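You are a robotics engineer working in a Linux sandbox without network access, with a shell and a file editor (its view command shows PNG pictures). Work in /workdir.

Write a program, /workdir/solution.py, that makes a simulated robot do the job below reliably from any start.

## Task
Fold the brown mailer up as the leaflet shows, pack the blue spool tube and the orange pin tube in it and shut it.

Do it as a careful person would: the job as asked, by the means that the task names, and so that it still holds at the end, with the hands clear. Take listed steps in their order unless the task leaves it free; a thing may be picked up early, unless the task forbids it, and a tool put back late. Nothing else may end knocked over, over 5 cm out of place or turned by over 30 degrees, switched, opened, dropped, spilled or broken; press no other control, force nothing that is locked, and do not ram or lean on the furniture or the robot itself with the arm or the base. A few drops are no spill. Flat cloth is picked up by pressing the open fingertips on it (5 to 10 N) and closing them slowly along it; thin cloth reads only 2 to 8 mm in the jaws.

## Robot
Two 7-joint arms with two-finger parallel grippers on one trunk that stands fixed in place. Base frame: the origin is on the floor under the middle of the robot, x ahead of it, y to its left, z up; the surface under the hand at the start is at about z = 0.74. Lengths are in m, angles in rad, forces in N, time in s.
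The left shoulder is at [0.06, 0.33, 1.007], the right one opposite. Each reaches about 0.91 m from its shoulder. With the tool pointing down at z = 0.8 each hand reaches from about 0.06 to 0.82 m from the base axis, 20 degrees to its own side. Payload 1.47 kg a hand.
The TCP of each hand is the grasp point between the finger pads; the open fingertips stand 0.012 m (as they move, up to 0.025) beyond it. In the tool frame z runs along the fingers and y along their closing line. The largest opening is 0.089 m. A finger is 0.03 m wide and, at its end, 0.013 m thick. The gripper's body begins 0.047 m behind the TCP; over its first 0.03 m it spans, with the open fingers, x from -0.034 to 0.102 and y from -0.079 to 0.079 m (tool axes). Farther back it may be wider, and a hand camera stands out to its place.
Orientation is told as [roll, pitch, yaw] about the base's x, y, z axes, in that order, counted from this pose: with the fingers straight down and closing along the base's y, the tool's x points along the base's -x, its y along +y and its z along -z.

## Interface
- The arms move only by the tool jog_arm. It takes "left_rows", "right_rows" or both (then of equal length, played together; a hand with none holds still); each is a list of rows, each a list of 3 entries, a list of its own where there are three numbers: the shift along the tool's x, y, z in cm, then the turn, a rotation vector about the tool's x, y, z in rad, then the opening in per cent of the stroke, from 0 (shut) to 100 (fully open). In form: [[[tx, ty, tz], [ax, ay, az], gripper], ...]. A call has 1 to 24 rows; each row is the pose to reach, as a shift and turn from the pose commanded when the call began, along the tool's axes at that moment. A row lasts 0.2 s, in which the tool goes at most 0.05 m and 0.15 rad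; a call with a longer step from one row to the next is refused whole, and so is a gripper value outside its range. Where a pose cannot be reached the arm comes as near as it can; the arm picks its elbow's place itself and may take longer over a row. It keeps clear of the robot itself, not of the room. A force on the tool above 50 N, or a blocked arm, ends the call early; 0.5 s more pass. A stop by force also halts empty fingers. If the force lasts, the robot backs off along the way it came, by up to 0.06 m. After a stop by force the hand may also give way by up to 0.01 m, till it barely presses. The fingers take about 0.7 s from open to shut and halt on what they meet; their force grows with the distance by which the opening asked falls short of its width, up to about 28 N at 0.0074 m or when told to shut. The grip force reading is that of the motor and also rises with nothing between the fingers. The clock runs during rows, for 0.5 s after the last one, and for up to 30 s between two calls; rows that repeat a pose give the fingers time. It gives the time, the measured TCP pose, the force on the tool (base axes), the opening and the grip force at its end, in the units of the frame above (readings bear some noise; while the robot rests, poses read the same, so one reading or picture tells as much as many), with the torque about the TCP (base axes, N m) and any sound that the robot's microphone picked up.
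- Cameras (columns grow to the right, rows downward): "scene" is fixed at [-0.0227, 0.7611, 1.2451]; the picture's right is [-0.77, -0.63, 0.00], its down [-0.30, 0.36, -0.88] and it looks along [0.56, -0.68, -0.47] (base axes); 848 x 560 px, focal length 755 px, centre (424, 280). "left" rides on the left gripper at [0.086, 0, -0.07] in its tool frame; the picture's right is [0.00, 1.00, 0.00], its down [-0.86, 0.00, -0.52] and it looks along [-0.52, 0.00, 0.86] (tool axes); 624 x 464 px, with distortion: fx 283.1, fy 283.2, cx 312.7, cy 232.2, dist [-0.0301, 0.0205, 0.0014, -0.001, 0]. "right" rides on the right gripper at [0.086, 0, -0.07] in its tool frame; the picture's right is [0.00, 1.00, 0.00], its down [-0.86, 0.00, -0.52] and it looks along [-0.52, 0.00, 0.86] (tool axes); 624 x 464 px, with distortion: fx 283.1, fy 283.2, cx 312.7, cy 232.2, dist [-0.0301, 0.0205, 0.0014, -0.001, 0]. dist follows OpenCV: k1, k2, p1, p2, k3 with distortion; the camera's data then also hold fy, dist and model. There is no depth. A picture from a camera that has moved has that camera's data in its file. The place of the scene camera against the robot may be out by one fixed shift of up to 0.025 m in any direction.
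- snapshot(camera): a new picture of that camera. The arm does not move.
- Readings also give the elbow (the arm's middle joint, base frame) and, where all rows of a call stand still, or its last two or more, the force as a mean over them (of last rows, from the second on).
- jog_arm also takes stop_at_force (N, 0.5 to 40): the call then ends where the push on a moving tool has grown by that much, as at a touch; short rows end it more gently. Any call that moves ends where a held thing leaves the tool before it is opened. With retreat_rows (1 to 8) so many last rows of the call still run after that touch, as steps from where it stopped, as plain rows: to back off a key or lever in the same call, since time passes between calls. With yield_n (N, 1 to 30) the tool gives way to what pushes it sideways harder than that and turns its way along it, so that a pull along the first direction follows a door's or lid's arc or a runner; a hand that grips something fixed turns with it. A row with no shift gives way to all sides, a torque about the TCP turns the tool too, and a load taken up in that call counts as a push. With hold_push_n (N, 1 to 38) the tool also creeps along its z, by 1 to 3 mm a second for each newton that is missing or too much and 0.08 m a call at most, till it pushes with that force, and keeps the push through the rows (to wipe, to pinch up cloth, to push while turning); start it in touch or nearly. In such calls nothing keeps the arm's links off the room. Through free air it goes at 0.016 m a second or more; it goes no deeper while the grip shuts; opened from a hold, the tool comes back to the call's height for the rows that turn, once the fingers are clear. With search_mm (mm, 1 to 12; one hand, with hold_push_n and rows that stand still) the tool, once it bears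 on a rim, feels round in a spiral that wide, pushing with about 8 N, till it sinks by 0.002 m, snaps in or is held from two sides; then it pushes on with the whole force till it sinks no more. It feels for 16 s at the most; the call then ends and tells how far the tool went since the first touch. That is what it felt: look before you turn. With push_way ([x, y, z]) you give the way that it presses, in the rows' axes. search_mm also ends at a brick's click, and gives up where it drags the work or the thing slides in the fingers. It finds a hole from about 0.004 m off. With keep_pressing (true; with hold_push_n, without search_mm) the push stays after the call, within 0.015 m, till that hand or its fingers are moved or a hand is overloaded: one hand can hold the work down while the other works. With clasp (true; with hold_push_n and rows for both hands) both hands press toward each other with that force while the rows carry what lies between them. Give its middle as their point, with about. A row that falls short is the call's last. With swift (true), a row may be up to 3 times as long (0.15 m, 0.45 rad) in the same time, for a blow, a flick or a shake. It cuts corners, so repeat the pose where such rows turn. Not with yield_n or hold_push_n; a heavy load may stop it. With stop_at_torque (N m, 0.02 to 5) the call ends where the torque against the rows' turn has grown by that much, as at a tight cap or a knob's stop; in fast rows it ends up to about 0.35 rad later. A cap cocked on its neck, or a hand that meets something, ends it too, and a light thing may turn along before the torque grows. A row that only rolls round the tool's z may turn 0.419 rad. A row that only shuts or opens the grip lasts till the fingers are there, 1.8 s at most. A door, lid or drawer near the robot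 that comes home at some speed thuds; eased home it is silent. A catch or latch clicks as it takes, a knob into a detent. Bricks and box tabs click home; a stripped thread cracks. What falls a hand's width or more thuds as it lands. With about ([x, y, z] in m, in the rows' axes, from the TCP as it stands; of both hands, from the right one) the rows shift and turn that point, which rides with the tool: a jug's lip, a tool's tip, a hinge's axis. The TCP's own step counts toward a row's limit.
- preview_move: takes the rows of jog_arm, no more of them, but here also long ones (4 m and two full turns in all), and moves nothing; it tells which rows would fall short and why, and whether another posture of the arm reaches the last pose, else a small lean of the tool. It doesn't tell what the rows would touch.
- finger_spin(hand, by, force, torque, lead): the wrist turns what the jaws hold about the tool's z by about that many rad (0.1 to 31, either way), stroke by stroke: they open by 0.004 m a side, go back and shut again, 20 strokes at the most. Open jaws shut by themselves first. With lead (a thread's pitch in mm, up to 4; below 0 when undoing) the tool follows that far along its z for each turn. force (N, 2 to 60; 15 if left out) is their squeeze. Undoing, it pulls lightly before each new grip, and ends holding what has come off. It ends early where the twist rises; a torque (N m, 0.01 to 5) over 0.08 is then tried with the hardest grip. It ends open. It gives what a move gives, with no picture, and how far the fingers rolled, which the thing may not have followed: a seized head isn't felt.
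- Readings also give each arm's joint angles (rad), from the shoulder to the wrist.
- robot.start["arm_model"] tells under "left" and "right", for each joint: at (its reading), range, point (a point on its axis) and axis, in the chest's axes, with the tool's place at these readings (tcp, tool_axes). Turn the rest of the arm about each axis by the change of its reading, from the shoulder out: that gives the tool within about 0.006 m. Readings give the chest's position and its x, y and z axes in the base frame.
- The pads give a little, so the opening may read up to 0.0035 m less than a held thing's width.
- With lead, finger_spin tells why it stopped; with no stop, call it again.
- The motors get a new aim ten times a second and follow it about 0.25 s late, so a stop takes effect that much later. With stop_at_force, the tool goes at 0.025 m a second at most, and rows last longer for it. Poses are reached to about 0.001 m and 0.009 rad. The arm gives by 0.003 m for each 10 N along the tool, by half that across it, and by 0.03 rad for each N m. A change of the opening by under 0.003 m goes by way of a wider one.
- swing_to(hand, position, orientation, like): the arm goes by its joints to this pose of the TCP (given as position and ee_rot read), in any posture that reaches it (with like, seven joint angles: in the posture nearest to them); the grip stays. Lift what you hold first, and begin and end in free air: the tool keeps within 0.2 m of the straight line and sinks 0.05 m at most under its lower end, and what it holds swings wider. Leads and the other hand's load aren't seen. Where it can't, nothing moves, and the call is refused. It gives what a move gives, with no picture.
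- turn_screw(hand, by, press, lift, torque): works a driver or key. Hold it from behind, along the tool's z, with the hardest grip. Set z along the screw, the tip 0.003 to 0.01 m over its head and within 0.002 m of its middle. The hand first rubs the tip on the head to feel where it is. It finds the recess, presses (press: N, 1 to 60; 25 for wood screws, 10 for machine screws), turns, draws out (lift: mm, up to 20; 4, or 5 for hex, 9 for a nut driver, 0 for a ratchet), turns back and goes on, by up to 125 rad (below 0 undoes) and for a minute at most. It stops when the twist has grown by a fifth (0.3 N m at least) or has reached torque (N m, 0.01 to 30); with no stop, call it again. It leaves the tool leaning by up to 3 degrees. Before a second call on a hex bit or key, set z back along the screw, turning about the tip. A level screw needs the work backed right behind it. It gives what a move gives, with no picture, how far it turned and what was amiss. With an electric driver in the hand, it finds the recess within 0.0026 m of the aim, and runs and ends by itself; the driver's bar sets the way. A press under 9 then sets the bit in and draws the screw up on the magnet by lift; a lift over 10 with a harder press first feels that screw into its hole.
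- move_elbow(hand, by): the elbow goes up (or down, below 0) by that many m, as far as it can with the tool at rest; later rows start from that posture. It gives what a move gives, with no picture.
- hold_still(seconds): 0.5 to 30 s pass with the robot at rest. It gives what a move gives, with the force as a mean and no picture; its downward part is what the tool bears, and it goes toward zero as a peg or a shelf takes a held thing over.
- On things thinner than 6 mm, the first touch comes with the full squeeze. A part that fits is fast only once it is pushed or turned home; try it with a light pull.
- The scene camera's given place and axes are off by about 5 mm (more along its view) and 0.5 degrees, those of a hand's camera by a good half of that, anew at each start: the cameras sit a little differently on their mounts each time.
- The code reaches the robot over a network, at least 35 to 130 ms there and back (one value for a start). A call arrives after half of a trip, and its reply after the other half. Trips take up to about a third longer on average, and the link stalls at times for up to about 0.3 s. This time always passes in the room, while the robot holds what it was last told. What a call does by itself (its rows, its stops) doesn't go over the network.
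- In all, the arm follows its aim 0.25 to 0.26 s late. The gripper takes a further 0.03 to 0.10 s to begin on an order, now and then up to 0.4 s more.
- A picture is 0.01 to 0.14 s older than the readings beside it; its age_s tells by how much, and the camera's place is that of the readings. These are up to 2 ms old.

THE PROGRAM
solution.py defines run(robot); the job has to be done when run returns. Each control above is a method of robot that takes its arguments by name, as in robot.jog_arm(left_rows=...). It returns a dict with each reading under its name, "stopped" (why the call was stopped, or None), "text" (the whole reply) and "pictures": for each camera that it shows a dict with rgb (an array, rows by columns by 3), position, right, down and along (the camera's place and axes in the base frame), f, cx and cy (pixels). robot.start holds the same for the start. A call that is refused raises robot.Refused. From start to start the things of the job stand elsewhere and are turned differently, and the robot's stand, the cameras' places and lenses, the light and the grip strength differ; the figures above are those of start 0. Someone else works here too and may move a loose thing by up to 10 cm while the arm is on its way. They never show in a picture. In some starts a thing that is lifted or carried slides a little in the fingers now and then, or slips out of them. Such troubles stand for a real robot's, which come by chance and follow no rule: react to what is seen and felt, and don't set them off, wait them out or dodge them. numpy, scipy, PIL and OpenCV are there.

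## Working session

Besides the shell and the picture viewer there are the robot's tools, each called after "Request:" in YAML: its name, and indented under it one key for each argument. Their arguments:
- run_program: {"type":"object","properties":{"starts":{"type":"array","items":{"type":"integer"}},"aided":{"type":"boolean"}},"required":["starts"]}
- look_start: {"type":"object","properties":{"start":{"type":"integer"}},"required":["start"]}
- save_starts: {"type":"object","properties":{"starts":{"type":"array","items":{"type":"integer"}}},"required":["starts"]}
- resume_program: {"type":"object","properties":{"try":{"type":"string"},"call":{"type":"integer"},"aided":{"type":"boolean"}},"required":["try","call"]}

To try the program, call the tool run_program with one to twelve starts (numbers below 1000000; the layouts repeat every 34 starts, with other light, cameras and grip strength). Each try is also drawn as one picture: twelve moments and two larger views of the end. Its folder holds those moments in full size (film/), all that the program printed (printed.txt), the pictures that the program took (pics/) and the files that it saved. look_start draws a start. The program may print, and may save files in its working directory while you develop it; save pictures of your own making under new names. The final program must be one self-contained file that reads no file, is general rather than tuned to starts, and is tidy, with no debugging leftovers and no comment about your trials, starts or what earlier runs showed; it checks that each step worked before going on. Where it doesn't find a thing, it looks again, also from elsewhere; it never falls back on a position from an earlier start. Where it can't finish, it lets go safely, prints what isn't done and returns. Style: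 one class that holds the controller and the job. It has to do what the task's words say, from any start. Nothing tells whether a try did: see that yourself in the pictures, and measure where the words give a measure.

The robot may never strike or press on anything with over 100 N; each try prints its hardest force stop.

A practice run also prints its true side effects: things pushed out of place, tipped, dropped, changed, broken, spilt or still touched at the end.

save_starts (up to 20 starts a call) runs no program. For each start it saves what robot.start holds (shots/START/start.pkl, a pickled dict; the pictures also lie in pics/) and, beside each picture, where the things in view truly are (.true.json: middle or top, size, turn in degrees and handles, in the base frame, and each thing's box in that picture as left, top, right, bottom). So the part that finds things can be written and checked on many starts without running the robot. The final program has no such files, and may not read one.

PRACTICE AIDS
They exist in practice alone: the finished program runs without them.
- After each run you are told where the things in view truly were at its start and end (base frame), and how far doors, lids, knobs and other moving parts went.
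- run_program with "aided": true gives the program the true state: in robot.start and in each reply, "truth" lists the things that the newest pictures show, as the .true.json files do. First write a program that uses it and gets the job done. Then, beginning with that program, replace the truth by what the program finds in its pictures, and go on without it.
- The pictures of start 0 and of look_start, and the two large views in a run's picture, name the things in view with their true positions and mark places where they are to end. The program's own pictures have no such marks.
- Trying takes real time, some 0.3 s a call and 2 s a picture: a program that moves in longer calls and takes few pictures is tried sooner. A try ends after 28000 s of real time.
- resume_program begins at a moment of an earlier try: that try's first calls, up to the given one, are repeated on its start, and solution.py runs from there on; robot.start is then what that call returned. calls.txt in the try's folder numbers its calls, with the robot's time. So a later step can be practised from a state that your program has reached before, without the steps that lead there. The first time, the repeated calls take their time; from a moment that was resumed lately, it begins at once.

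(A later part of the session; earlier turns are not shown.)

```bash
cd /workdir; cat src/e_lay*
```

```text
    # Finding the things and laying them out

    def survey(self):
        """Find the blank, calibrate the cameras on it from two sides, and map the table."""
        slack = np.r_[30, 30, 15, np.full(16, 0.3)]
        for ahead in (470, 560, 420):
            self.mounts, self.mounts_known = 0 * self.mounts, np.diag(MOUNT_SLACK.ravel() ** -2)
            self.bring({"left": pose((-200, ahead, 300), (0, 10), -90), "right": pose((200, ahead, 300), (0, 10), 270)})
            overview = [self.view(camera) for camera in CAMERAS]
            state = self.search(overview, np.r_[0, 580, 0, 0 * self.state[3:]], (420, 240, 180), (30, 30, 15))
            first = self.fit(overview, state, slack, True)
            x, y = np.clip(first.state[:2], (-120, 480), (120, 600))
            self.bring({"left": pose((x - 150, y, 220), spin=90), "right": pose((x + 150, y, 220), spin=90)})
            views = [self.view(camera) for camera in CAMERAS]
            second = self.fit(views, first.state, slack, True)
            if min(first.share, second.share) > 0.75:
                break
        else:
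            raise Unfinished("no flat blank is to be seen")
        self.state = second.state
        for view in overview:
            self.aim(view)
        self.map_table(overview + views, views[:2])

    def map_table(self, views, facing_robot):
        """Find the table's edge and ends, what of it is clear, and the place for folding."""
        xs, ys = GRID[0, :, 0], GRID[:, 0, 1]
        near = cells_showing(facing_robot, *TABLE_TINT)[:, abs(xs) < 450]
        self.edge = np.median(ys[near.argmax(0)[near.any(0)]]) - CELL / 2
        table = cells_showing(views, *TABLE_TINT)
        self.sides = xs[table[(ys > self.edge) & (ys < self.edge + 250)].mean(0) > 0.3][[0, -1]]
        self.clear = table | cells_showing(views, 0, 0) & grown(mailer_footprint(self.state), 10, 10)
        for tube in (BLUE, ORANGE):
            self.tubes[tube.name] = place = self.find_tube(tube, views)
            self.clear |= grown(footprint(tube_points(tube, place)), 25, 25)
        self.clear = cv2.morphologyEx(self.clear, cv2.MORPH_CLOSE, np.ones((7, 7), np.uint8))
        self.clear[ys < self.edge] = 0
        blocked = (ys > self.edge + 280) & (self.clear[:, abs(xs + 40) < 75].mean(1) < 0.8)
        self.home = vec(-40, max(self.edge + 40, min(self.edge + 78, ys[blocked].min() - 275, 412)), 0)
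        self.stand = vec(-40, max(445, self.home[1]), 0)

    def wedged(self, place):
        """How deep the blank's far end lies under something that stands on the table."""
        under = mailer_footprint(np.r_[place, self.state[3:]]) & (1 - self.clear) & (GRID[..., 1] > place[1] + 190)
        depth = CELL * under.sum(0).max()
        return depth if depth > CELL and abs(place[2]) < 40 and place[1] > self.home[1] + 10 else 0

    def next_stroke(self, place):
        """Where one stroke takes the blank: first toward the table's edge, then round its middle."""
        def middle(p):
            return p[:2] + 55 * vec(-sin(p[2]), cos(p[2]))

        if self.wedged(place):
            return place + vec(sin(place[2]), -cos(place[2]), 0) * min(self.wedged(place) + 40, place[1] - self.home[1])
        shift, swivel = middle(self.home) - middle(place), np.clip(-place[2], -45, 45)
        if shift[1] < -25 and (abs(swivel) > 8 or abs(shift[0]) > 40):
            shift[0] = swivel = 0
        goal = np.r_[middle(place) + shift / max(1, np.linalg.norm(shift) / 130), place[2] + swivel]
        return np.r_[2 * goal[:2] - middle(goal), goal[2]]

    def needed_room(self):
        """The cells that the blank sweeps on its way home, and that the hands need round it there."""
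        cells = footprint(corners((-330, 330), (self.home[1] - self.stand[1] - 110, 135), (0,)) + self.stand)
        place = self.state[:3]
        for _ in range(7):
            goal = self.next_stroke(place)
            for between in np.linspace(place, goal, 8):
                cells |= mailer_footprint(np.r_[between, self.state[3:]])
            place = goal
        return cells

    def in_the_way(self, tube):
        place = self.tubes[tube.name]
        return (grown(footprint(tube_points(tube, place)), 20, 20) & self.needed_room()).any()

    def parking_place(self, tube):
        """The nearest place where a tube, pointing ahead, is out of the way and easy to reach."""
        bad = grown(self.needed_room(), 50, tube.length / 2 + 35) | grown(1 - self.clear, 60, tube.length / 2 + 25)
        if tube.hand == "right":
            bad |= GRID[..., 0] > self.sides[1] - 105
        distance = np.linalg.norm(GRID[..., :2] - shoulder(tube.hand), axis=2)
        cost = np.linalg.norm(GRID[..., :2] - self.tubes[tube.name][:2], axis=2)
        cost += 2 * np.maximum(0, self.edge + 130 - GRID[..., 1])
        cost[(bad > 0) | (distance > 670) | (distance < 340) | (GRID[..., 0] * shoulder(tube.hand)[0] < 0)] = np.inf
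        if np.isinf(cost.min()):
            raise Unfinished(f"there is no room to put the {tube.name} aside")
        return GRID[np.unravel_index(cost.argmin(), cost.shape)]

    def park(self, tube):
        """Move a tube that lies in the way, or too far off for an upright hand."""
        def done():
            return not self.in_the_way(tube) and np.linalg.norm(self.tubes[tube.name][:2] - shoulder(tube.hand)) < 690

        def step():
            goal = self.parking_place(tube)
            held = self.pick(tube, by_ends=False)
            pitch = np.degrees(np.arcsin(tcp(held)[1][2, 0]))
            down = pose((goal[0], goal[1], held[2] + 1), (0, -pitch), 90, held[6])
            self.swing(tube.hand, raised(down, 55))
            self.set_down(tube, [raised(down, 15)], down, 50)
            self.jog({tube.hand: [raised(self.aimed[tube.hand], 110)]})

        def check():
            self.tubes[tube.name] = self.find_tube(tube, [self.view(tube.hand)])

        self.achieve(f"the {tube.name} is in the way", done, step, check, 7)

    def rake(self):
        """Draw a wedged blank out, with a finger of each hand behind a side panel."""
        start, goal = self.state[:3].copy(), self.next_stroke(self.state[:3])
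        ways = {}
        for hand, x in zip(HANDS, (-180, 180)):
            spot = carried(pose((x, 75, 0)), start[:2], start[2])
            finger = touching((x, 46 + FINGER, 0), UP, (0, -max(10, np.linalg.norm(reaching_lean(hand, spot)))), 90)
            ways[hand] = [carried(moved(finger, y=14), start[:2], start[2]), carried(finger, goal[:2], goal[2])]
        self.bring({hand: raised(way[0], 110) for hand, way in ways.items()})
        self.jog({hand: [raised(way[0], 14)] for hand, way in ways.items()}, hold=1)
        self.jog(ways, speed=6, hold=1)
        self.jog({hand: [moved(way[1], 0, 4, 15), raised(way[1], 140)] for hand, way in ways.items()})
        self.state[:3] = goal

    def drag(self):
        """Slide the flat blank one stroke toward home, under a finger of each hand."""
        start = self.state[:3].copy()
        goal = self.next_stroke(start)
        goal += np.clip(0.2 * (goal - start), (-12, -12, -5), (12, 12, 5))
        spots = [(x * k, y) for x, y in ((120, 0), (180, 0), (50, 0), (55, -80), (108, -76), (55, 80), (108, 78),
                                         (45, 160), (100, 165)) for k in (-1, 1)]

        def ends(spot):
            return np.array([place[:2] + turn_z(place[2])[:2, :2] @ spot for place in (start, goal)])

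        def merit(pair):
            left, right = map(ends, pair)
            far = max(np.linalg.norm(way - shoulder(hand), axis=1).max() for hand, way in zip(HANDS, (left, right)))
            near = min(left[:, 1].min(), right[:, 1].min())
            return (min((right - left)[:, 0].min(), 235) - 4 * max(0, max(self.edge + 30, 380) - near)
                    - max(0, far - 660) - 0.1 * abs(ends(np.mean(pair, 0) - (0, 20)) - (start[:2], goal[:2])).max()
                    - 0.05 * np.linalg.norm(np.subtract(*pair)))

        ways = {}
        for hand, spot in zip(HANDS, max(((a, b) for a in spots for b in spots), key=merit)):
            lean = reaching_lean(hand, ends(spot)[0])
            way = [carried(pose((*spot, 3)), place[:2], place[2]) for place in np.linspace(start, goal, 5)]
            ways[hand] = [touching(p[:3], UP, lean, 90 + p[5] - (start[2] + goal[2]) / 2) for p in way]
        self.bring({hand: raised(way[0], 110) for hand, way in ways.items()})
        self.jog({hand: [raised(way[0], 12)] for hand, way in ways.items()}, hold=1)
        self.jog({hand: [raised(way[0], -6)] for hand, way in ways.items()}, speed=6, hold=1)
        self.jog({hand: [raised(p, -6) for p in way[1:]] for hand, way in ways.items()}, speed=12, turn_rate=3.5, hold=1)
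        self.jog({hand: [raised(way[-1], 15), raised(way[-1], 140)] for hand, way in ways.items()})
        self.state[:3] = start + 0.82 * (goal - start)

    def bring(self, poses):
        """Take both hands to room poses side by side, first the one that moves away from the other."""
        order = HANDS if poses["left"][0] < self.aimed["left"][0] else HANDS[::-1]
        for hand in order:
            self.swing(hand, poses[hand])

    def at_home(self, leeway=1):
        return (abs(self.state[:3] - self.home) < leeway * vec(10, 5, 2)).all()

    def lay_out(self):
        """Put the tubes aside and the blank square to the table's edge, with its front wall over it."""
        def step():
            for tube in (BLUE, ORANGE):
                self.park(tube)
            if self.wedged(self.state[:3]):
                self.rake()
            else:
                self.drag()

        def check():
            views = [self.view(camera) for camera in CAMERAS]
            try:
                self.track(views, calibrate=True)
            except Setback:
                self.survey()

        for tube in (BLUE, ORANGE):
            self.park(tube)
        self.achieve("the blank does not slide into place", self.at_home, step, check, 12)
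        self.look(*HANDS, calibrate=True)

    # Handling the tubes

    def find_tube(self, tube, views):
        """The place of a tube, from these views or else from further ones."""
        sign = np.sign(shoulder(tube.hand)[0])
        for x, y in ((300, 480), (150, 620), (350, 620), (50, 480), (None, None)):
            place = self.tube_in(views, tube)
            if place is not None:
                return place
            if x:
                self.jog({tube.hand: [raised(self.aimed[tube.hand], max(0, 260 - self.aimed[tube.hand][2]))]})
                self.swing(tube.hand, pose((sign * x, y, 290), (0, 0), 90 + 180 * sign))
                views = [self.view(camera) for camera in CAMERAS]
        raise Unfinished(f"the {tube.name} is not to be seen")

    def grip(self, tube, by_ends, gap, back=0):
        """The room pose that takes a tube by its sides or its ends, drawn back by so much along the fingers."""
        place, easy = self.tubes[tube.name], 53 if tube.hand == "left" else 127
        lean = reaching_lean(tube.hand, place)
        spin = easy + wrap(place[2] + 90 * by_ends - easy, 180)
        axes = tool_axes(lean, spin)
        height = max(10, 6 + FINGER * abs(axes[2, 0]) + (gap / 2 + 7) * abs(axes[2, 1]))
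        return pose(np.r_[place[:2], 13] + axes[:, 2] * ((height - 13) / axes[2, 2] - back), lean, spin, gap)

    def hemmed_in(self, tube, by_ends):
        """Whether the mailer is in the way of the hand that would take a tube."""
        edges = on_panels(panel_frames(self.state), MODEL.edge_panel, MODEL.edge)
        return min(clearance(self.grip(tube, by_ends, OPEN, back), edges[edges[:, 2] > 10]) for back in (0, 50, 100)) < 8

    def pick(self, tube, by_ends):
        """Take a tube from the table by its sides or its ends, and lift it. Gives the pose of the grip."""
        hand, width, wide = (tube.hand, tube.length, OPEN) if by_ends else (tube.hand, TUBE_WIDTH, 55)

        def above(distance):
            return self.grip(tube, by_ends, wide, distance)

        for distance in (120, 55, 55, 55):
            before = self.tubes[tube.name]
            if distance > 100 or np.linalg.norm((above(distance) - self.aimed[hand])[:6]) > 90:
                self.swing(hand, above(120))
            self.jog({hand: [above(distance)]}, hold=1)
            self.tubes[tube.name] = self.find_tube(tube, [self.view(hand)])
            if self.fold("back") > 60 and self.hemmed_in(tube, by_ends):
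                raise Setback("the box is in the way")
            if distance < 100 and np.linalg.norm(self.tubes[tube.name][:2] - before[:2]) < 6:
                break
        self.jog({hand: [above(26)]}, hold=1)
        self.jog({hand: [above(0)]}, stop_at_force=8)
        self.jog({hand: [self.grip(tube, by_ends, width - 8)]}, speed=4, hold=4)
        if abs(self.gap(hand) - width) > 4:
            raise Setback("the grip missed")
        held = self.aimed[hand]
        self.jog({hand: [raised(held, 65)]}, speed=20)
        return held

    def carry(self, tube, way, speed):
        """Take a held tube along a way of room poses."""
        self.jog({tube.hand: way}, speed=speed, hold=1)
        if self.gap(tube.hand) < way[-1][6] + 3:
            raise Setback("the tube slipped out")

    def set_down(self, tube, way, down, gap):
        """Lower a held tube along a way of room poses until it is down, and open to gap."""
        hand = tube.hand
        self.carry(tube, way, 20)
        if self.touch(hand, down, 10) > 15:
            raise Setback("something is under the tube")
        self.jog({hand: [opened(self.aimed[hand], gap)]}, hold=3)

    def in_box(self, tube):
        """Points on a tube's edges, in the mailer's frame."""
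        return (tube_points(tube, self.tubes[tube.name]) - np.r_[self.state[:2], 0]) @ turn_z(self.state[2])

    def inside(self, tube):
        return (abs(self.in_box(tube).mean(0)[:2]) < (84, 50)).all()

    def berth(self, tube):
        """The y at which a tube is to lie across the box: the blue one behind, the orange one before it."""
        return 11 if tube is BLUE else np.clip(self.in_box(BLUE)[:, 1].min() - 22, -27, -22)

    def stowed(self, tube):
        """Whether a tube leaves room for the lid, its wings and its flap, and for the tube that is to follow."""
        points = self.in_box(tube)
        front = -13 if tube is BLUE and not self.inside(ORANGE) else -44
        back = 56 if tube is BLUE else self.in_box(BLUE)[:, 1].min() + 7
        return ((-73, front, -20) < points).all() and (points < (73, back, 58)).all()

    def lay_in(self, tube):
        """Carry a tube from the table into the box."""
        gap, y = self.pick(tube, by_ends=tube is ORANGE)[6], self.berth(tube)
        self.track([self.view(self.helper), self.view("scene")])
        if tube is BLUE:
            lean, spin, wide = (0, -24), 0, 33
            way = [(-245, 15, 80), (-165, -8, 100), (0, -17, 100), (0, -7, 70), (0, 6, 40), (0, y, 27)]
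        else:
            lean, spin, wide = (0, -4), -90, OPEN
            way = [(-245, 5, 80), (-185, -22, 95), (0, y - 4, 95), (0, y - 3, 70), (0, y, 28), (0, y, 14)]
        way = [self.in_room(pose(point, lean, spin, gap)) for point in way]
        self.swing(tube.hand, way[0])
        self.carry(tube, way[1:3], 40)
        self.set_down(tube, way[3:5], way[5], wide)
        self.jog({tube.hand: [opened(p, wide) for p in way[3:1:-1]]}, speed=20)
        self.move(pose((-190, -40, 150), (0, 0), spin, wide))

    def make_room(self, tube):
        """Slide the box away from a tube that lies too close to it to be taken."""
        x = self.tubes[tube.name][0]
        self.side = "left" if x < self.stand[0] else "right"
        self.hold_front()
        try:
            self.slide_to(vec(x + 250 * np.sign(self.stand[0] - x), self.stand[1], 0))
        finally:
            self.release_front()

    def settle(self, tube):
        """Tip a tube that fell into the box off the wall, or slide it to its berth under a finger."""
        axis = self.in_box(tube).reshape(5, 4, 3).mean(1)
        axis = axis[axis[:, 0].argsort()]
        berth = corners(np.linspace(-0.5, 0.5, 5) * tube.length, (self.berth(tube),), (16,))
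        off = np.linalg.norm(axis - berth, axis=1)
        self.side = "left" if off[0] - off[-1] > 0.2 * axis[2, 0] else "right"
        if self.side == "right":
            axis = axis[::-1] * (-1, 1, 1)

        def finger(x, y, z):
            return touching((x, y, z), UP, (-6, -np.clip(0.55 * (y + 26), 0, 30)), -75)

        self.steady_box(pose((92, -36, 63), (28, -8), 0))
        self.reach(pose((-190, -30, 150), (-8, 0), -75))
        if axis[0, 2] > 52:
            y = np.clip(axis[0, 1], -36, 25)
            start = finger(min(axis[0, 0], -90) - 35, y, 66)
            self.move([raised(start, 60), start], hold=1)
            self.move(finger(-52, y, 66), speed=8, hold=1)
        else:
            x, y, z = *np.clip(axis[1, :2], (-48, -29), (0, 28)), 24
            self.move([finger(-60, y, 120), finger(x, y, 100), finger(x, y, 68)], hold=1)
            self.touch(self.worker, self.in_room(finger(x, y, z)), 5)
            self.bear_down(self.helper, 18)
            self.bear_down(self.worker, 8)
            dx, dy, _ = 1.15 * (berth[1] - axis[1])
            self.move(self.pose_of(self.worker) + finger(x + dx, y + dy, z) - finger(x, y, z), speed=4, hold=2)
        self.move(raised(self.pose_of(self.worker), 80), speed=20)
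        self.move(pose((-190, -30, 150), (-8, 0), -75), [raised(self.pose_of(self.helper), 40), pose((200, -40, 150))])

    def pack(self, tube):
        """Get a tube into its berth from wherever it lies."""
        def step():
            self.side = tube.hand
            if self.inside(tube):
                self.settle(tube)
            elif self.hemmed_in(tube, by_ends=tube is ORANGE):
                self.make_room(tube)
            else:
                self.lay_in(tube)

        def locate(other, views):
            found = False
            for perched in (False, True):
                place = self.tube_in(views, other, perched)
                if place is not None:
                    self.tubes[other.name], found = place, True
                    if self.stowed(other) or np.linalg.norm(place[:2] - self.state[:2]) > 200:
                        return
            if other is tube and not found:
                self.tubes[tube.name] = self.find_tube(tube, views)

        def check():
            self.side = tube.hand
            views = self.look(*HANDS)
            self.move(pose((-100, -15, 130), (-10, -8), 0))
            views.append(self.view(tube.hand))
            self.move(self.outlook)
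            for other in (BLUE, ORANGE):
                if other is tube or self.inside(other):
                    locate(other, views)

        self.achieve(f"the {tube.name} does not lie in the box", lambda: self.stowed(tube), step, check, 9)
```

```bash
cd /workdir; cat src/f_fold*
```

```text
    # The front and back walls

    def on_floor(self, angle):
        """The shut fingers on the floor, when that is turned up by angle about the back wall's crease."""
        point = vec(-15, 51.5, HALF) + turn_x(-angle) @ vec(0, -33, HALF)
        return touching(point, turn_x(-angle) @ UP, (0, 0.45 * angle), 90)

    def crease_back(self):
        """Hold the back wall down, lift the floor by its overhanging end, then press the floor flat again."""
        def lift(angle, bite=0):
            return hook(51.5, 161.4, angle, np.interp(angle, (15, 50), (14, 28)), bite)

        if self.holder:
            self.holder = None
            self.back_off(self.worker)
        if not self.at_home(2):
            self.lay_out()
        hold = touching((15, 88, 3), UP, (0, 22), 90)
        self.reach(assist=moved(lift(0), 30, -12, 120))
        self.reach(raised(hold, 90))
        self.move([raised(hold, 40), raised(hold, 8)], [moved(lift(0), 0, -12, 50), moved(lift(0), 0, -12)], hold=1)
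        self.move(raised(hold, -6), speed=6, hold=3)
        self.bear_down(self.worker, 18)
        self.move(assist=lift(0, 3), speed=6, hold=1)
        self.move(assist=[lift(angle, 3) for angle in (5, 10, 15, 20, 30, 40, 50, 62, 75, 88, 100)], speed=20, hold=1)
        self.wait(4.5)
        self.move(assist=[lift(angle) for angle in (85, 70, 55, 42)] + [moved(lift(42), y=-35)])
        self.move([raised(hold, 15), moved(self.on_floor(48), 0, 6, 6)], moved(lift(42), y=-55))
        self.move([self.on_floor(angle) for angle in (48, 36, 24, 12, 0)], speed=8)
        self.move(raised(self.on_floor(0), -7), pose((70, -115, 140), (0, -20), 270), speed=12, hold=1)
        self.holder = self.worker

    def fold_front(self):
        """Hook the front wall from under the table's edge and bend it well over, so that it springs back upright."""
        def lift(angle, depth=14, bite=0):
            over = max(0, angle - 90)
            return hook(-51.5, 58.4, angle, depth, bite, 38 + 0.15 * over, 27 + 0.22 * over)

        if not self.holder:
            self.reach(raised(self.on_floor(0), 130))
            self.move(raised(self.on_floor(0), 10), speed=20, hold=1)
            self.move(raised(self.on_floor(0), -5), speed=6, hold=3)
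            self.holder = self.worker
        self.bear_down(self.worker, 14)
        start = max(0, self.fold("front") - 4)
        self.reach(assist=moved(lift(start), 30, -15, 110))
        self.move(assist=[moved(lift(start), 0, -15, 50), moved(lift(start), 0, -12)], hold=1)
        self.move(assist=lift(start, bite=5), speed=6, hold=1)
        self.move(assist=[lift(a, bite=6 - a / 10) for a in (10, 20, 30, 45, 60) if a > start]
                  + [lift(a, 12) for a in (75, 90, 105, 120, 135, 144)], speed=12, hold=2)
        self.wait(8)
        self.move(assist=[lift(120), lift(95), lift(78), moved(lift(78), 0, -10, 10), moved(lift(78), 80, -10, 65)])

    def fold_back(self):
        """Hold a side panel down and push the back wall, with the lid on it, up and well over."""
        def push(angle, radius, depth=0, x=15, lean=8):
            return mirrored_in_y(hook(-51.5, radius, angle, depth, 0, x, lean))

        def lift(angle, depth=56):
            return push(angle, 210.5, depth, -35 + 0.7 * (angle - 44), -4 + 0.23 * max(0, angle - 62))

        start = self.fold("back") + 2
        hold = touching((170, -5, 3), UP, (15, 0), 0)
        behind = moved(lift(start, 52), y=14)
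        above = raised(behind, 78) - vec(0, 0, 0, 0, 8, 0, 0)
        if self.holder:
            self.holder = None
            self.move([raised(self.pose_of(self.worker), 110), pose((-35, 120, 185), (0, -10), 90), above])
        else:
            self.reach(moved(above, -150))
            self.move(above)
        self.reach(assist=pose((170, -15, 110), (15, 0), 0))
        self.move(behind, raised(hold, 8), hold=1)
        self.move(assist=raised(hold, -6), speed=6, hold=3)
        self.bear_down(self.helper, 15)
        self.move([lift(a) for a in (start, 52, 62, 74, 80, 90, 100, 114) if a >= start], speed=25, hold=1)
        self.move([push(117, 120), push(120, 70)], speed=15, hold=1)
        self.move([push(a, 70) for a in (128, 136, 146, 156)], speed=8, hold=2)
        self.wait(8)
        away = moved(push(92, 150), 0, 30, 10)
        self.move([push(140, 70), push(125, 70), push(112, 80), push(108, 150), push(92, 150), away])
        self.move([moved(away, -90, 0, 30), pose((-215, 60, 170), (0, 0), 90)], raised(hold, 110))
        for side in HANDS:
            self.state[self.panel(f"{side} back ear") + 2] = -13

    def raise_walls(self):
        self.move(*(opened(self.pose_of(hand), 0) for hand in HANDS))
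        self.crease("back", self.crease_back, 46, 25, "right")
        self.crease("front", self.fold_front, 82, 74, "right")
        self.crease("back", self.fold_back, 90, 85, *HANDS)

    def pinching(self):
        return 1 < self.gap(self.helper) < 7

    def hold_front(self):
        """Pinch the front wall with the helping hand and bear down on it; higher up once the box is full."""
        x, z, lean = (30, 36, 5) if min(self.fold(f"{side} outer") for side in HANDS) > 70 else (45, 16, 12)

        def grip(gap=0, y=0):
            return pose((x, y - 51.5, z), (lean, 0), 0, gap)

        def step():
            wide = grip(36, -np.clip(45 * cos(self.fold("front")), -5, 9))
            self.reach(assist=moved(wide, 70, -10, 125 - z))
            self.move(assist=[moved(wide, 15, 0, 90 - z), moved(wide, 13, 0, 75 - z), wide], speed=25, hold=1)
            self.move(assist=[grip(20, -1), grip()], speed=5, hold=3)
            if not self.pinching():
                raise Setback("the fingers missed the wall")
            self.move(assist=raised(grip(), -4), speed=6, hold=2)
            self.holder = self.helper

        self.achieve("the front wall cannot be gripped", lambda: self.holder, step,
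                     lambda: self.look(self.worker, guesses=({"front": 90}, {})))

    def release_front(self):
        loose = opened(raised(self.pose_of(self.helper), 4), 24)
        self.move(assist=[opened(loose, 0), loose], hold=2)
        over = moved(loose, 0.2 * (78 - loose[2]), 0, 78 - loose[2])
        self.move(assist=[over, pose((130, -70, 115), (5, 0), 0, 24), pose((200, -50, 140), (5, 0), 0)], speed=30)
        self.holder = None

    def slide_to(self, place):
        """Slide the mailer by its held front wall, unless it stands about there."""
        if (abs(self.state[:3] - place) < (25, 15, 6)).all():
            return
        grip = self.pose_of(self.helper)
        self.move(assist=raised(grip, 6))
        self.state[:3] = place
        self.move(assist=raised(grip, 6), speed=12, turn_rate=2.5)
        self.move(assist=grip, speed=6, hold=1)
        self.look(self.worker)

    # The ears

    def back_ear(self, angle, height, radius, wall=85):
        """A point on the outer face of the back ear, and the normal there."""
        axes = turn_x(wall) @ turn_y(angle)
        return vec(-85, 51.5, HALF) + axes @ vec(-radius, height, -HALF), -axes[:, 2]

    def crease_back_ear(self):
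        """Break the back ear's crease from behind, low down, so that the wall does not go with it."""
        def push(angle):
            def at(*values):
                return np.interp(angle, (0, 30, 55, 90, 125), values)

            lean, spin = (at(-36, -42, -36, -40, -44), at(24, 4, -8, -17, -17)), at(186, 212, 205, 180, 180)
            if angle > 40:
                return touching(*self.back_ear(angle, at(0, 0, 16, 23, 26), at(0, 0, 42, 37, 37), at(0, 0, 90, 86, 86)),
                                lean, spin)
            point = self.back_ear(angle, at(17, 16, 16, 0, 0), 43, at(85, 88, 88, 0, 0))[0]
            return pose(point, lean, spin, contact=(FINGER, -12.7, -5))

        behind = moved(push(0), y=12 - 43 * sin(min(0, self.fold("back ear"))))
        self.reach(pose((-230, 20, 130), (-10, 0), 170))
        self.move([moved(behind, -45, 0, 60), moved(behind, -25, 0, 5), behind], hold=1)
        self.move([push(a) for a in (0, 10, 20, 30, 40, 55, 70, 85, 100, 116)], speed=12, hold=12)
        self.move([push(a) for a in (100, 80, 62)] + [moved(push(62), -30, 0, 30), pose((-200, -10, 125), (-5, 0), 180)])

    def press_back_ear(self):
        """Bend the back ear far over with an upright finger, so that it stays square."""
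        def push(angle):
            return touching(*self.back_ear(angle, 13, 27), (1, np.interp(angle, (60, 120), (-26, -21))), -75)

        start = np.clip(self.fold("back ear") + 4, 50, 80)
        before = moved(push(start), -8, -4)
        self.reach(pose((-170, -10, 110), (0, -10), -75))
        self.move([moved(before, -5, -25, 60), before], hold=1)
        self.move([push(a) for a in (start + 8, 90, 110, 130, 145, 158)], speed=12, hold=6)
        self.wait(5)
        self.move([push(130), push(105), push(85), moved(push(85), -10), moved(push(85), -12, -25, 60),
                   pose((-170, -15, 115), (-5, -10), -60)])

    def square_back(self):
        """Push the back wall by the lid's wing until it is upright, yet leaves the side panel room to pass the wing."""
        def wall():
            return self.fold("back") + max(0, self.fold("lid"))

        def push(y):
            return pose((-122, y, 112), (-22, 0), 0)

        def step():
            start, end = (108, 62) if wall() < 90 else (10, 43)
            self.reach(pose((-190, 10, 120), (-15, 0), 0))
            self.move([moved(push(start), -68, 0, 8), push(start)])
            self.move(push(end), speed=15, hold=3)
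            self.move([push((start + end) / 2), moved(push(start), -78, 0, 8), pose((-200, 0, 130), (-15, 0), 0)])

        self.achieve(None, lambda: self.fold("back") >= 85 and wall() < 92.5, step,
                     lambda: self.look(self.worker, guesses=({"back": 88},)), 2)

    def fold_front_ear(self):
        def push(angle):
            axes = turn_z(-angle)
            return touching(vec(-85, -52, 34) + axes @ vec(-30, -HALF, 0), -axes[:, 1],
                            (-14, np.interp(angle, (20, 90), (0, -15))), 175)

        start = np.clip(self.fold("front ear") - 5, 0, 70)
        before = moved(push(start), -14 * sin(start), -14 * cos(start))
        self.reach(pose((-190, -30, 115), (-10, 0), 175))
        self.move([raised(before, 50), before], hold=1)
        self.move([push(a) for a in (start, 20, 40, 60, 80, 100, 120, 140, 158) if a >= start], speed=15, hold=16)
        self.move([push(a) for a in (135, 110, 85, 70)] + [moved(push(70), -20, -10, 45),
                                                          pose((-190, -30, 115), (-10, 0), 175)])

    # The side walls

    def lift_side(self):
        """Roll the blank on its far side, get a finger under the side panel and crease it."""
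        def lift(angle, depth, bite=0):
            axes = turn_y(angle)
            end = vec(-88.3, -22, HALF) + axes @ vec(bite - 123.3, 0, -HALF)
            way = vec(-sin(35), 0, cos(35)) if angle < 55 else -axes[:, 0]
            return pose(end - depth * way, (-35, 0), 0, contact=(FINGER, 0, 0))

        down = self.pose_of(self.helper)
        level = raised(down, 4)
        roll, pivot = (7.5, 88) if self.fold(f"{self.helper} outer") > 45 else (5.3, 212)
        rolled = np.r_[vec(pivot, 0, 0) + turn_y(roll) @ (level[:3] - (pivot, 0, 0)), level[3] + roll, level[4:]]
        under = raised(lift(0, 15, 4), 33)
        self.reach(pose((-220, -10, 110), (-20, 0), 0))
        self.move([moved(under, -20, 10, 50), moved(under, -25)], [level, rolled], hold=1)
        try:
            self.move(under, speed=8, hold=1)
            self.move([lift(25, 15, 5), lift(35, 15, 5), lift(40, 17, 5)], [(level + rolled) / 2, level, down],
                      speed=8, hold=4)
        except Setback:
            self.move(assist=down, speed=8)
            raise
        self.move([lift(a, 20, 3) for a in (50, 60, 75, 85, 96)], speed=20, hold=10)
        self.move([lift(a, 20) for a in (70, 50, 42)] + [moved(lift(42, 20), -14), moved(lift(42, 20), -16, 0, 70)])

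    def roll_side(self):
        """Stand the outer wall up, roll the inner wall over the ears and squeeze it until its tab clicks in."""
        def behind_end(outer, top, depth=16):
            def along(angle):
                return vec(-cos(angle), 0, sin(angle))

            total = outer + top
            normal = vec(-sin(total), 0, -cos(total))
            spin, gap = np.interp(total, (46, 90, 180), (-52, -62, -82)), np.interp(top, (30, 90), (30, 62))
            end = vec(-88.3, -4, HALF) + 59 * along(outer) + 6.7 * along(outer + top / 2) + 57.6 * along(total)
            if total < 90:
                finger = touching(end + HALF * normal - depth * UP, vec(-1, 0, 0), (0, 0), spin)
            else:
                finger = touching(end + HALF * normal - depth * along(total), normal, (0, 0), spin)
            return opened(moved(finger, gap / 2 * sin(spin), -gap / 2 * cos(spin)), gap)

        def jaws(z, gap, outside=-89.5):
            return pose((outside + gap / 2, -8, z), (0, 0), -90, gap)

        start = np.clip(self.fold("outer"), 35, 58)
        before = moved(behind_end(start, 0, 24), -18)
        self.reach(moved(before, 0, 0, 70))
        self.move([moved(before, -5, 0, 30), before])
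        self.move([behind_end(start, 0, 24), behind_end(60, 0, 21), behind_end(75, 0, 18), behind_end(90, 0)],
                  speed=20, hold=3)
        self.move([behind_end(91, top) for top in (15, 30, 45, 60, 75, 90)], speed=10, hold=5)
        self.move([jaws(44, 54, -93), jaws(27, 43)], speed=8, hold=3)
        self.move([jaws(19, 32), jaws(18, 26)], speed=4, hold=3)
        self.move([jaws(19, 18), jaws(20, 10), opened(jaws(20, 10), 0)], speed=3, hold=4)
        self.move(opened(jaws(20, 10), 5.5), hold=4)
        self.move([opened(jaws(z, 10), 5.5) for z in (10, 5)], speed=4, hold=4)
        self.move([opened(jaws(16, 10), 5.5), opened(jaws(16, 10), 24), opened(jaws(76, 10), 24)])
        top = pose((-84, -8, 62), (0, 0), -90)
        self.move([raised(top, 14), raised(top, 8)], hold=2)
        self.move(raised(top, -8), speed=3, hold=3)
        self.move([raised(top, 20), moved(top, -80, 0, 60)])

    def build_side(self, side):
        """Fold in both ears of one side and lock its double wall over them."""
        self.side = side
        self.hold_front()
        self.slide_to(self.stand)
        self.crease("back ear", self.crease_back_ear, 65, 42)
        self.crease("back ear", self.press_back_ear, 91, 78)
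        self.square_back()
        self.crease("front ear", self.fold_front_ear, 91, 78)
        self.crease("outer", self.lift_side, 46, 30)
        self.square_back()
        shapes = [dict(zip(("outer", "top", "inner"), angles)) for angles in ((90, 90, 90), (51, 54, 40), (48, 0, 0))]
        self.achieve(f"the {side} wall does not lock", lambda: self.fold("outer") > 78, self.roll_side,
                     lambda: self.look(self.worker, guesses=shapes))
        for name in ("outer", "top", "inner", "front ear", "back ear"):
            self.state[self.panel(name) + 2] = 90
        if side == "right":
            self.stand = vec(-20, max(490, self.edge + 100), 0)
            self.slide_to(self.stand)
        self.release_front()
        self.look(*HANDS)

    # The lid

    def fold_wing(self):
        """Bend a wing of the upright lid far over, so that it stays square."""
        def push(angle):
            def at(*values):
                return np.interp(angle, (0, 30, 60, 90, 130, 165), values)

            axes = turn_z(angle)
            point = vec(-77, 51.5, 60.6 + at(47, 47, 50, 51, 51, 50)) + axes @ vec(-at(45, 45, 40, 38, 38, 38), HALF, 0)
            lean, spin = (at(-28, -34, -36, -40, -45, -45), at(18, 4, -6, -12, -18, -24)), at(186, 210, 200, 185, 180, 180)
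            if angle <= 30:
                return pose(point, lean, spin, contact=(FINGER, -12.7, -5))
            return touching(point, axes[:, 1], lean, spin)

        behind = moved(push(0), y=14)
        self.reach(pose((-200, 40, 150), (-15, 0), 180))
        self.move([moved(behind, -50, 0, 10), behind], hold=1)
        self.move([push(a) for a in (0, 10, 20, 30, 45, 60, 75, 90, 110, 130, 145, 160)], speed=12, hold=4)
        self.wait(5)
        self.move([push(135), push(110), push(88), moved(push(88), -60, 0, 30), pose((-200, 0, 160), (-10, 0), 180)])

    def crease_flap(self):
        """Pinch the tuck flap from the side and turn it forward: far enough to go in, but still springy."""
        lid = turn_x(self.fold("back") + self.fold("lid") - 90)

        def pinch(angle, gap=0, x=-54):
            point = vec(x, 51.5, 60.6) + lid @ (99.4 * UP + turn_x(angle) @ (31 * UP))
            return pose_from_axes(point, lid @ turn_x(angle) @ turn_y(-75) @ TOOL_DOWN, gap, 180 - 0.85 * angle)

        start = max(0, self.fold("flap"))
        self.reach(raised(pinch(start, x=-135), 15))
        self.move([pinch(start, 30, -110), pinch(start, 30)], hold=1)
        self.move([pinch(start, 15), pinch(start)], speed=5, hold=3)
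        self.move([pinch(a) for a in (start, 15, 30, 45, 60, 75, 90, 108) if a >= start], turn_rate=4, hold=8)
        self.move([pinch(85), pinch(62), pinch(62, 24), pinch(62, 24, -135), pinch(62, 0, -165)])

    def prepare_lid(self, side):
        self.side = side
        self.outlook = pose((-170, 0, 285), (-33, 0), 180)
        self.hold_front()
        self.slide_to(self.stand)
        if side == "left":
            self.crease("flap", self.crease_flap, 58, 48)
        self.crease("wing", self.fold_wing, 92, 80)
        self.release_front()
        self.look(*HANDS)

    def steady_box(self, press):
        """Bear down on the side wall with the helping hand, at the pose press."""
        self.reach(assist=moved(press, 80, 0, 70))
        self.move(assist=[moved(press, 10, 0, 30), raised(press, 5)], hold=1)
        self.move(assist=raised(press, -6), speed=5, hold=3)
        self.bear_down(self.helper, 18)

    def on_flap(self, lid, flap, radius=39):
        """Open jaws with the front finger on the flap, radius from its crease, and the rear one on the lid."""
        tilt = lid + flap - 90
        lean = (-12, np.interp(tilt, (-55, -5, 48, 85), (14, 4, -12, -19)))
        axes, normal, lid_normal = tool_axes(lean, 180), turn_x(tilt) @ UP, turn_x(lid - 90) @ UP
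        inner = normal @ axes[:, 1] > 0
        point = (LID_HINGE + turn_x(lid) @ (99.4 * UP) + turn_x(tilt) @ vec(0, -radius - 7 * inner, HALF)
                 + normal * FINGER * abs(normal @ axes[:, 0]) + 7 * inner * axes[:, 1])
        gap = 56
        if lid > 10:
            gap = (lid_normal @ (LID_HINGE - point) + np.interp(lid, (52, 62), (2, 0))
                   + FINGER * abs(lid_normal @ axes[:, 0])) / (lid_normal @ axes[:, 1])
        return pose(point, lean, 180, gap, (0, -gap / 2, 0))

    def press_lid(self, start, radius):
        """Push the lid home with the rear finger, radius from its hinge, and keep it there for a while."""
        def on_lid(lid):
            lean = (-12, np.interp(lid, (75, 82, 90, 94), (-15, -8, -2, 0)))
            lift = HALF + FINGER * abs(turn_x(lid - 90) @ UP @ tool_axes(lean, 180)[:, 0])
            return pose(LID_HINGE + turn_x(lid) @ vec(0, lift, radius), lean, 180, 52, (0, 26, 0))

        if self.pose_of(self.worker)[2] > 125:
            self.move([raised(on_lid(start), 50), raised(on_lid(start), 10)], hold=1)
        self.move([on_lid(lid) for lid in (start, 82, 90, 94, 97) if lid >= start], speed=4, hold=2)
        self.wait(6)
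        self.move(raised(on_lid(90), 60), speed=8)

    def tuck_in(self):
        """Shut the lid with open jaws: the front finger folds the flap in while the rear one drives the lid."""
        lid, flap = self.fold("back") + self.fold("lid") - 90, self.fold("flap")
        self.steady_box(pose((97, -8, 65), (20, 0), 0, 40))
        self.reach(pose((-170, 30, 240), (-10, 0), 180))
        if lid > 66:
            self.press_lid(lid, 70)
        else:
            above = self.on_flap(lid, flap)
            self.move([pose((-60, 40, 260), (-10, 0), 180), raised(above, 45), raised(above, 10)], hold=1)
            if lid < 20:
                self.move([above] + [self.on_flap(lid + 2, a) for a in (70, 80, 92, 106) if a > flap], speed=8, hold=3)
                self.move([self.on_flap(a, 108) for a in (15, 28, 40, 50) if a > lid], speed=8, hold=3)
            else:
                self.move([above] + [self.on_flap(54, a) for a in (70, 85, 100) if a > flap], speed=8, hold=3)
            self.move(self.on_flap(55, 114, 37), speed=6, hold=3)
            self.move([self.on_flap(59, 114, 36), self.on_flap(63, 114, 34)], speed=6, hold=3)
            last = self.on_flap(74, 103, 18)
            self.move([self.on_flap(68, 111, 27), last], speed=6, hold=3)
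            self.press_lid(75, np.linalg.norm((last[:3] + tcp(last)[1][:, 1] * last[6] / 2 - LID_HINGE)[1:]))
        self.move(pose((-170, 0, 160), (0, 0), 180), [raised(self.pose_of(self.helper), 40), pose((190, 0, 160))])

    def shut(self):
        """Shut the lid. Only from low down does a lid that stands just ajar show against the room."""
        def check():
            self.look(*HANDS, guesses=[{"lid": lid, "flap": flap} for lid, flap in shapes])
            if self.fold("lid") > 70:
                self.reach(pose((-190, 0, 135), (-45, 0), 180))
                self.track([self.view(self.worker)], [{"lid": lid} for lid in (91, 85, 78)])
                self.reach(self.outlook)

        self.side = "left"
        shapes = ((91, 88), (75, 102), (53, 65), (25, 55), (0, 50))
        self.achieve("the lid does not stay shut", lambda: self.fold("back") + self.fold("lid") > 175.5, self.tuck_in, check)

    # The job

    def stages(self):
        return [("find the things", self.survey),
                ("lay out the blank", self.lay_out),
                ("raise the front and back walls", self.raise_walls),
                ("lock the left wall", lambda: self.build_side("left")),
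                ("lock the right wall", lambda: self.build_side("right")),
                ("pack the blue spool tube", lambda: self.pack(BLUE)),
                ("pack the orange pin tube", lambda: [self.pack(tube) for tube in (ORANGE, BLUE)]),
                ("fold the right wing", lambda: self.prepare_lid("right")),
                ("fold the left wing and the flap", lambda: self.prepare_lid("left")),
                ("shut the lid", self.shut)]

    def run(self):
        stages = self.stages()
        for index, (_, stage) in enumerate(stages):
            try:
                stage()
            except (Unfinished, Setback, self.robot.Refused) as trouble:
                self.back_off(*HANDS)
                print(f"Stopped: {trouble}. Not done: {', '.join(name for name, _ in stages[index:])}.")
                return
        print("The mailer is folded, packed and shut.")


def run(robot):
    MailerJob(robot).run()
```

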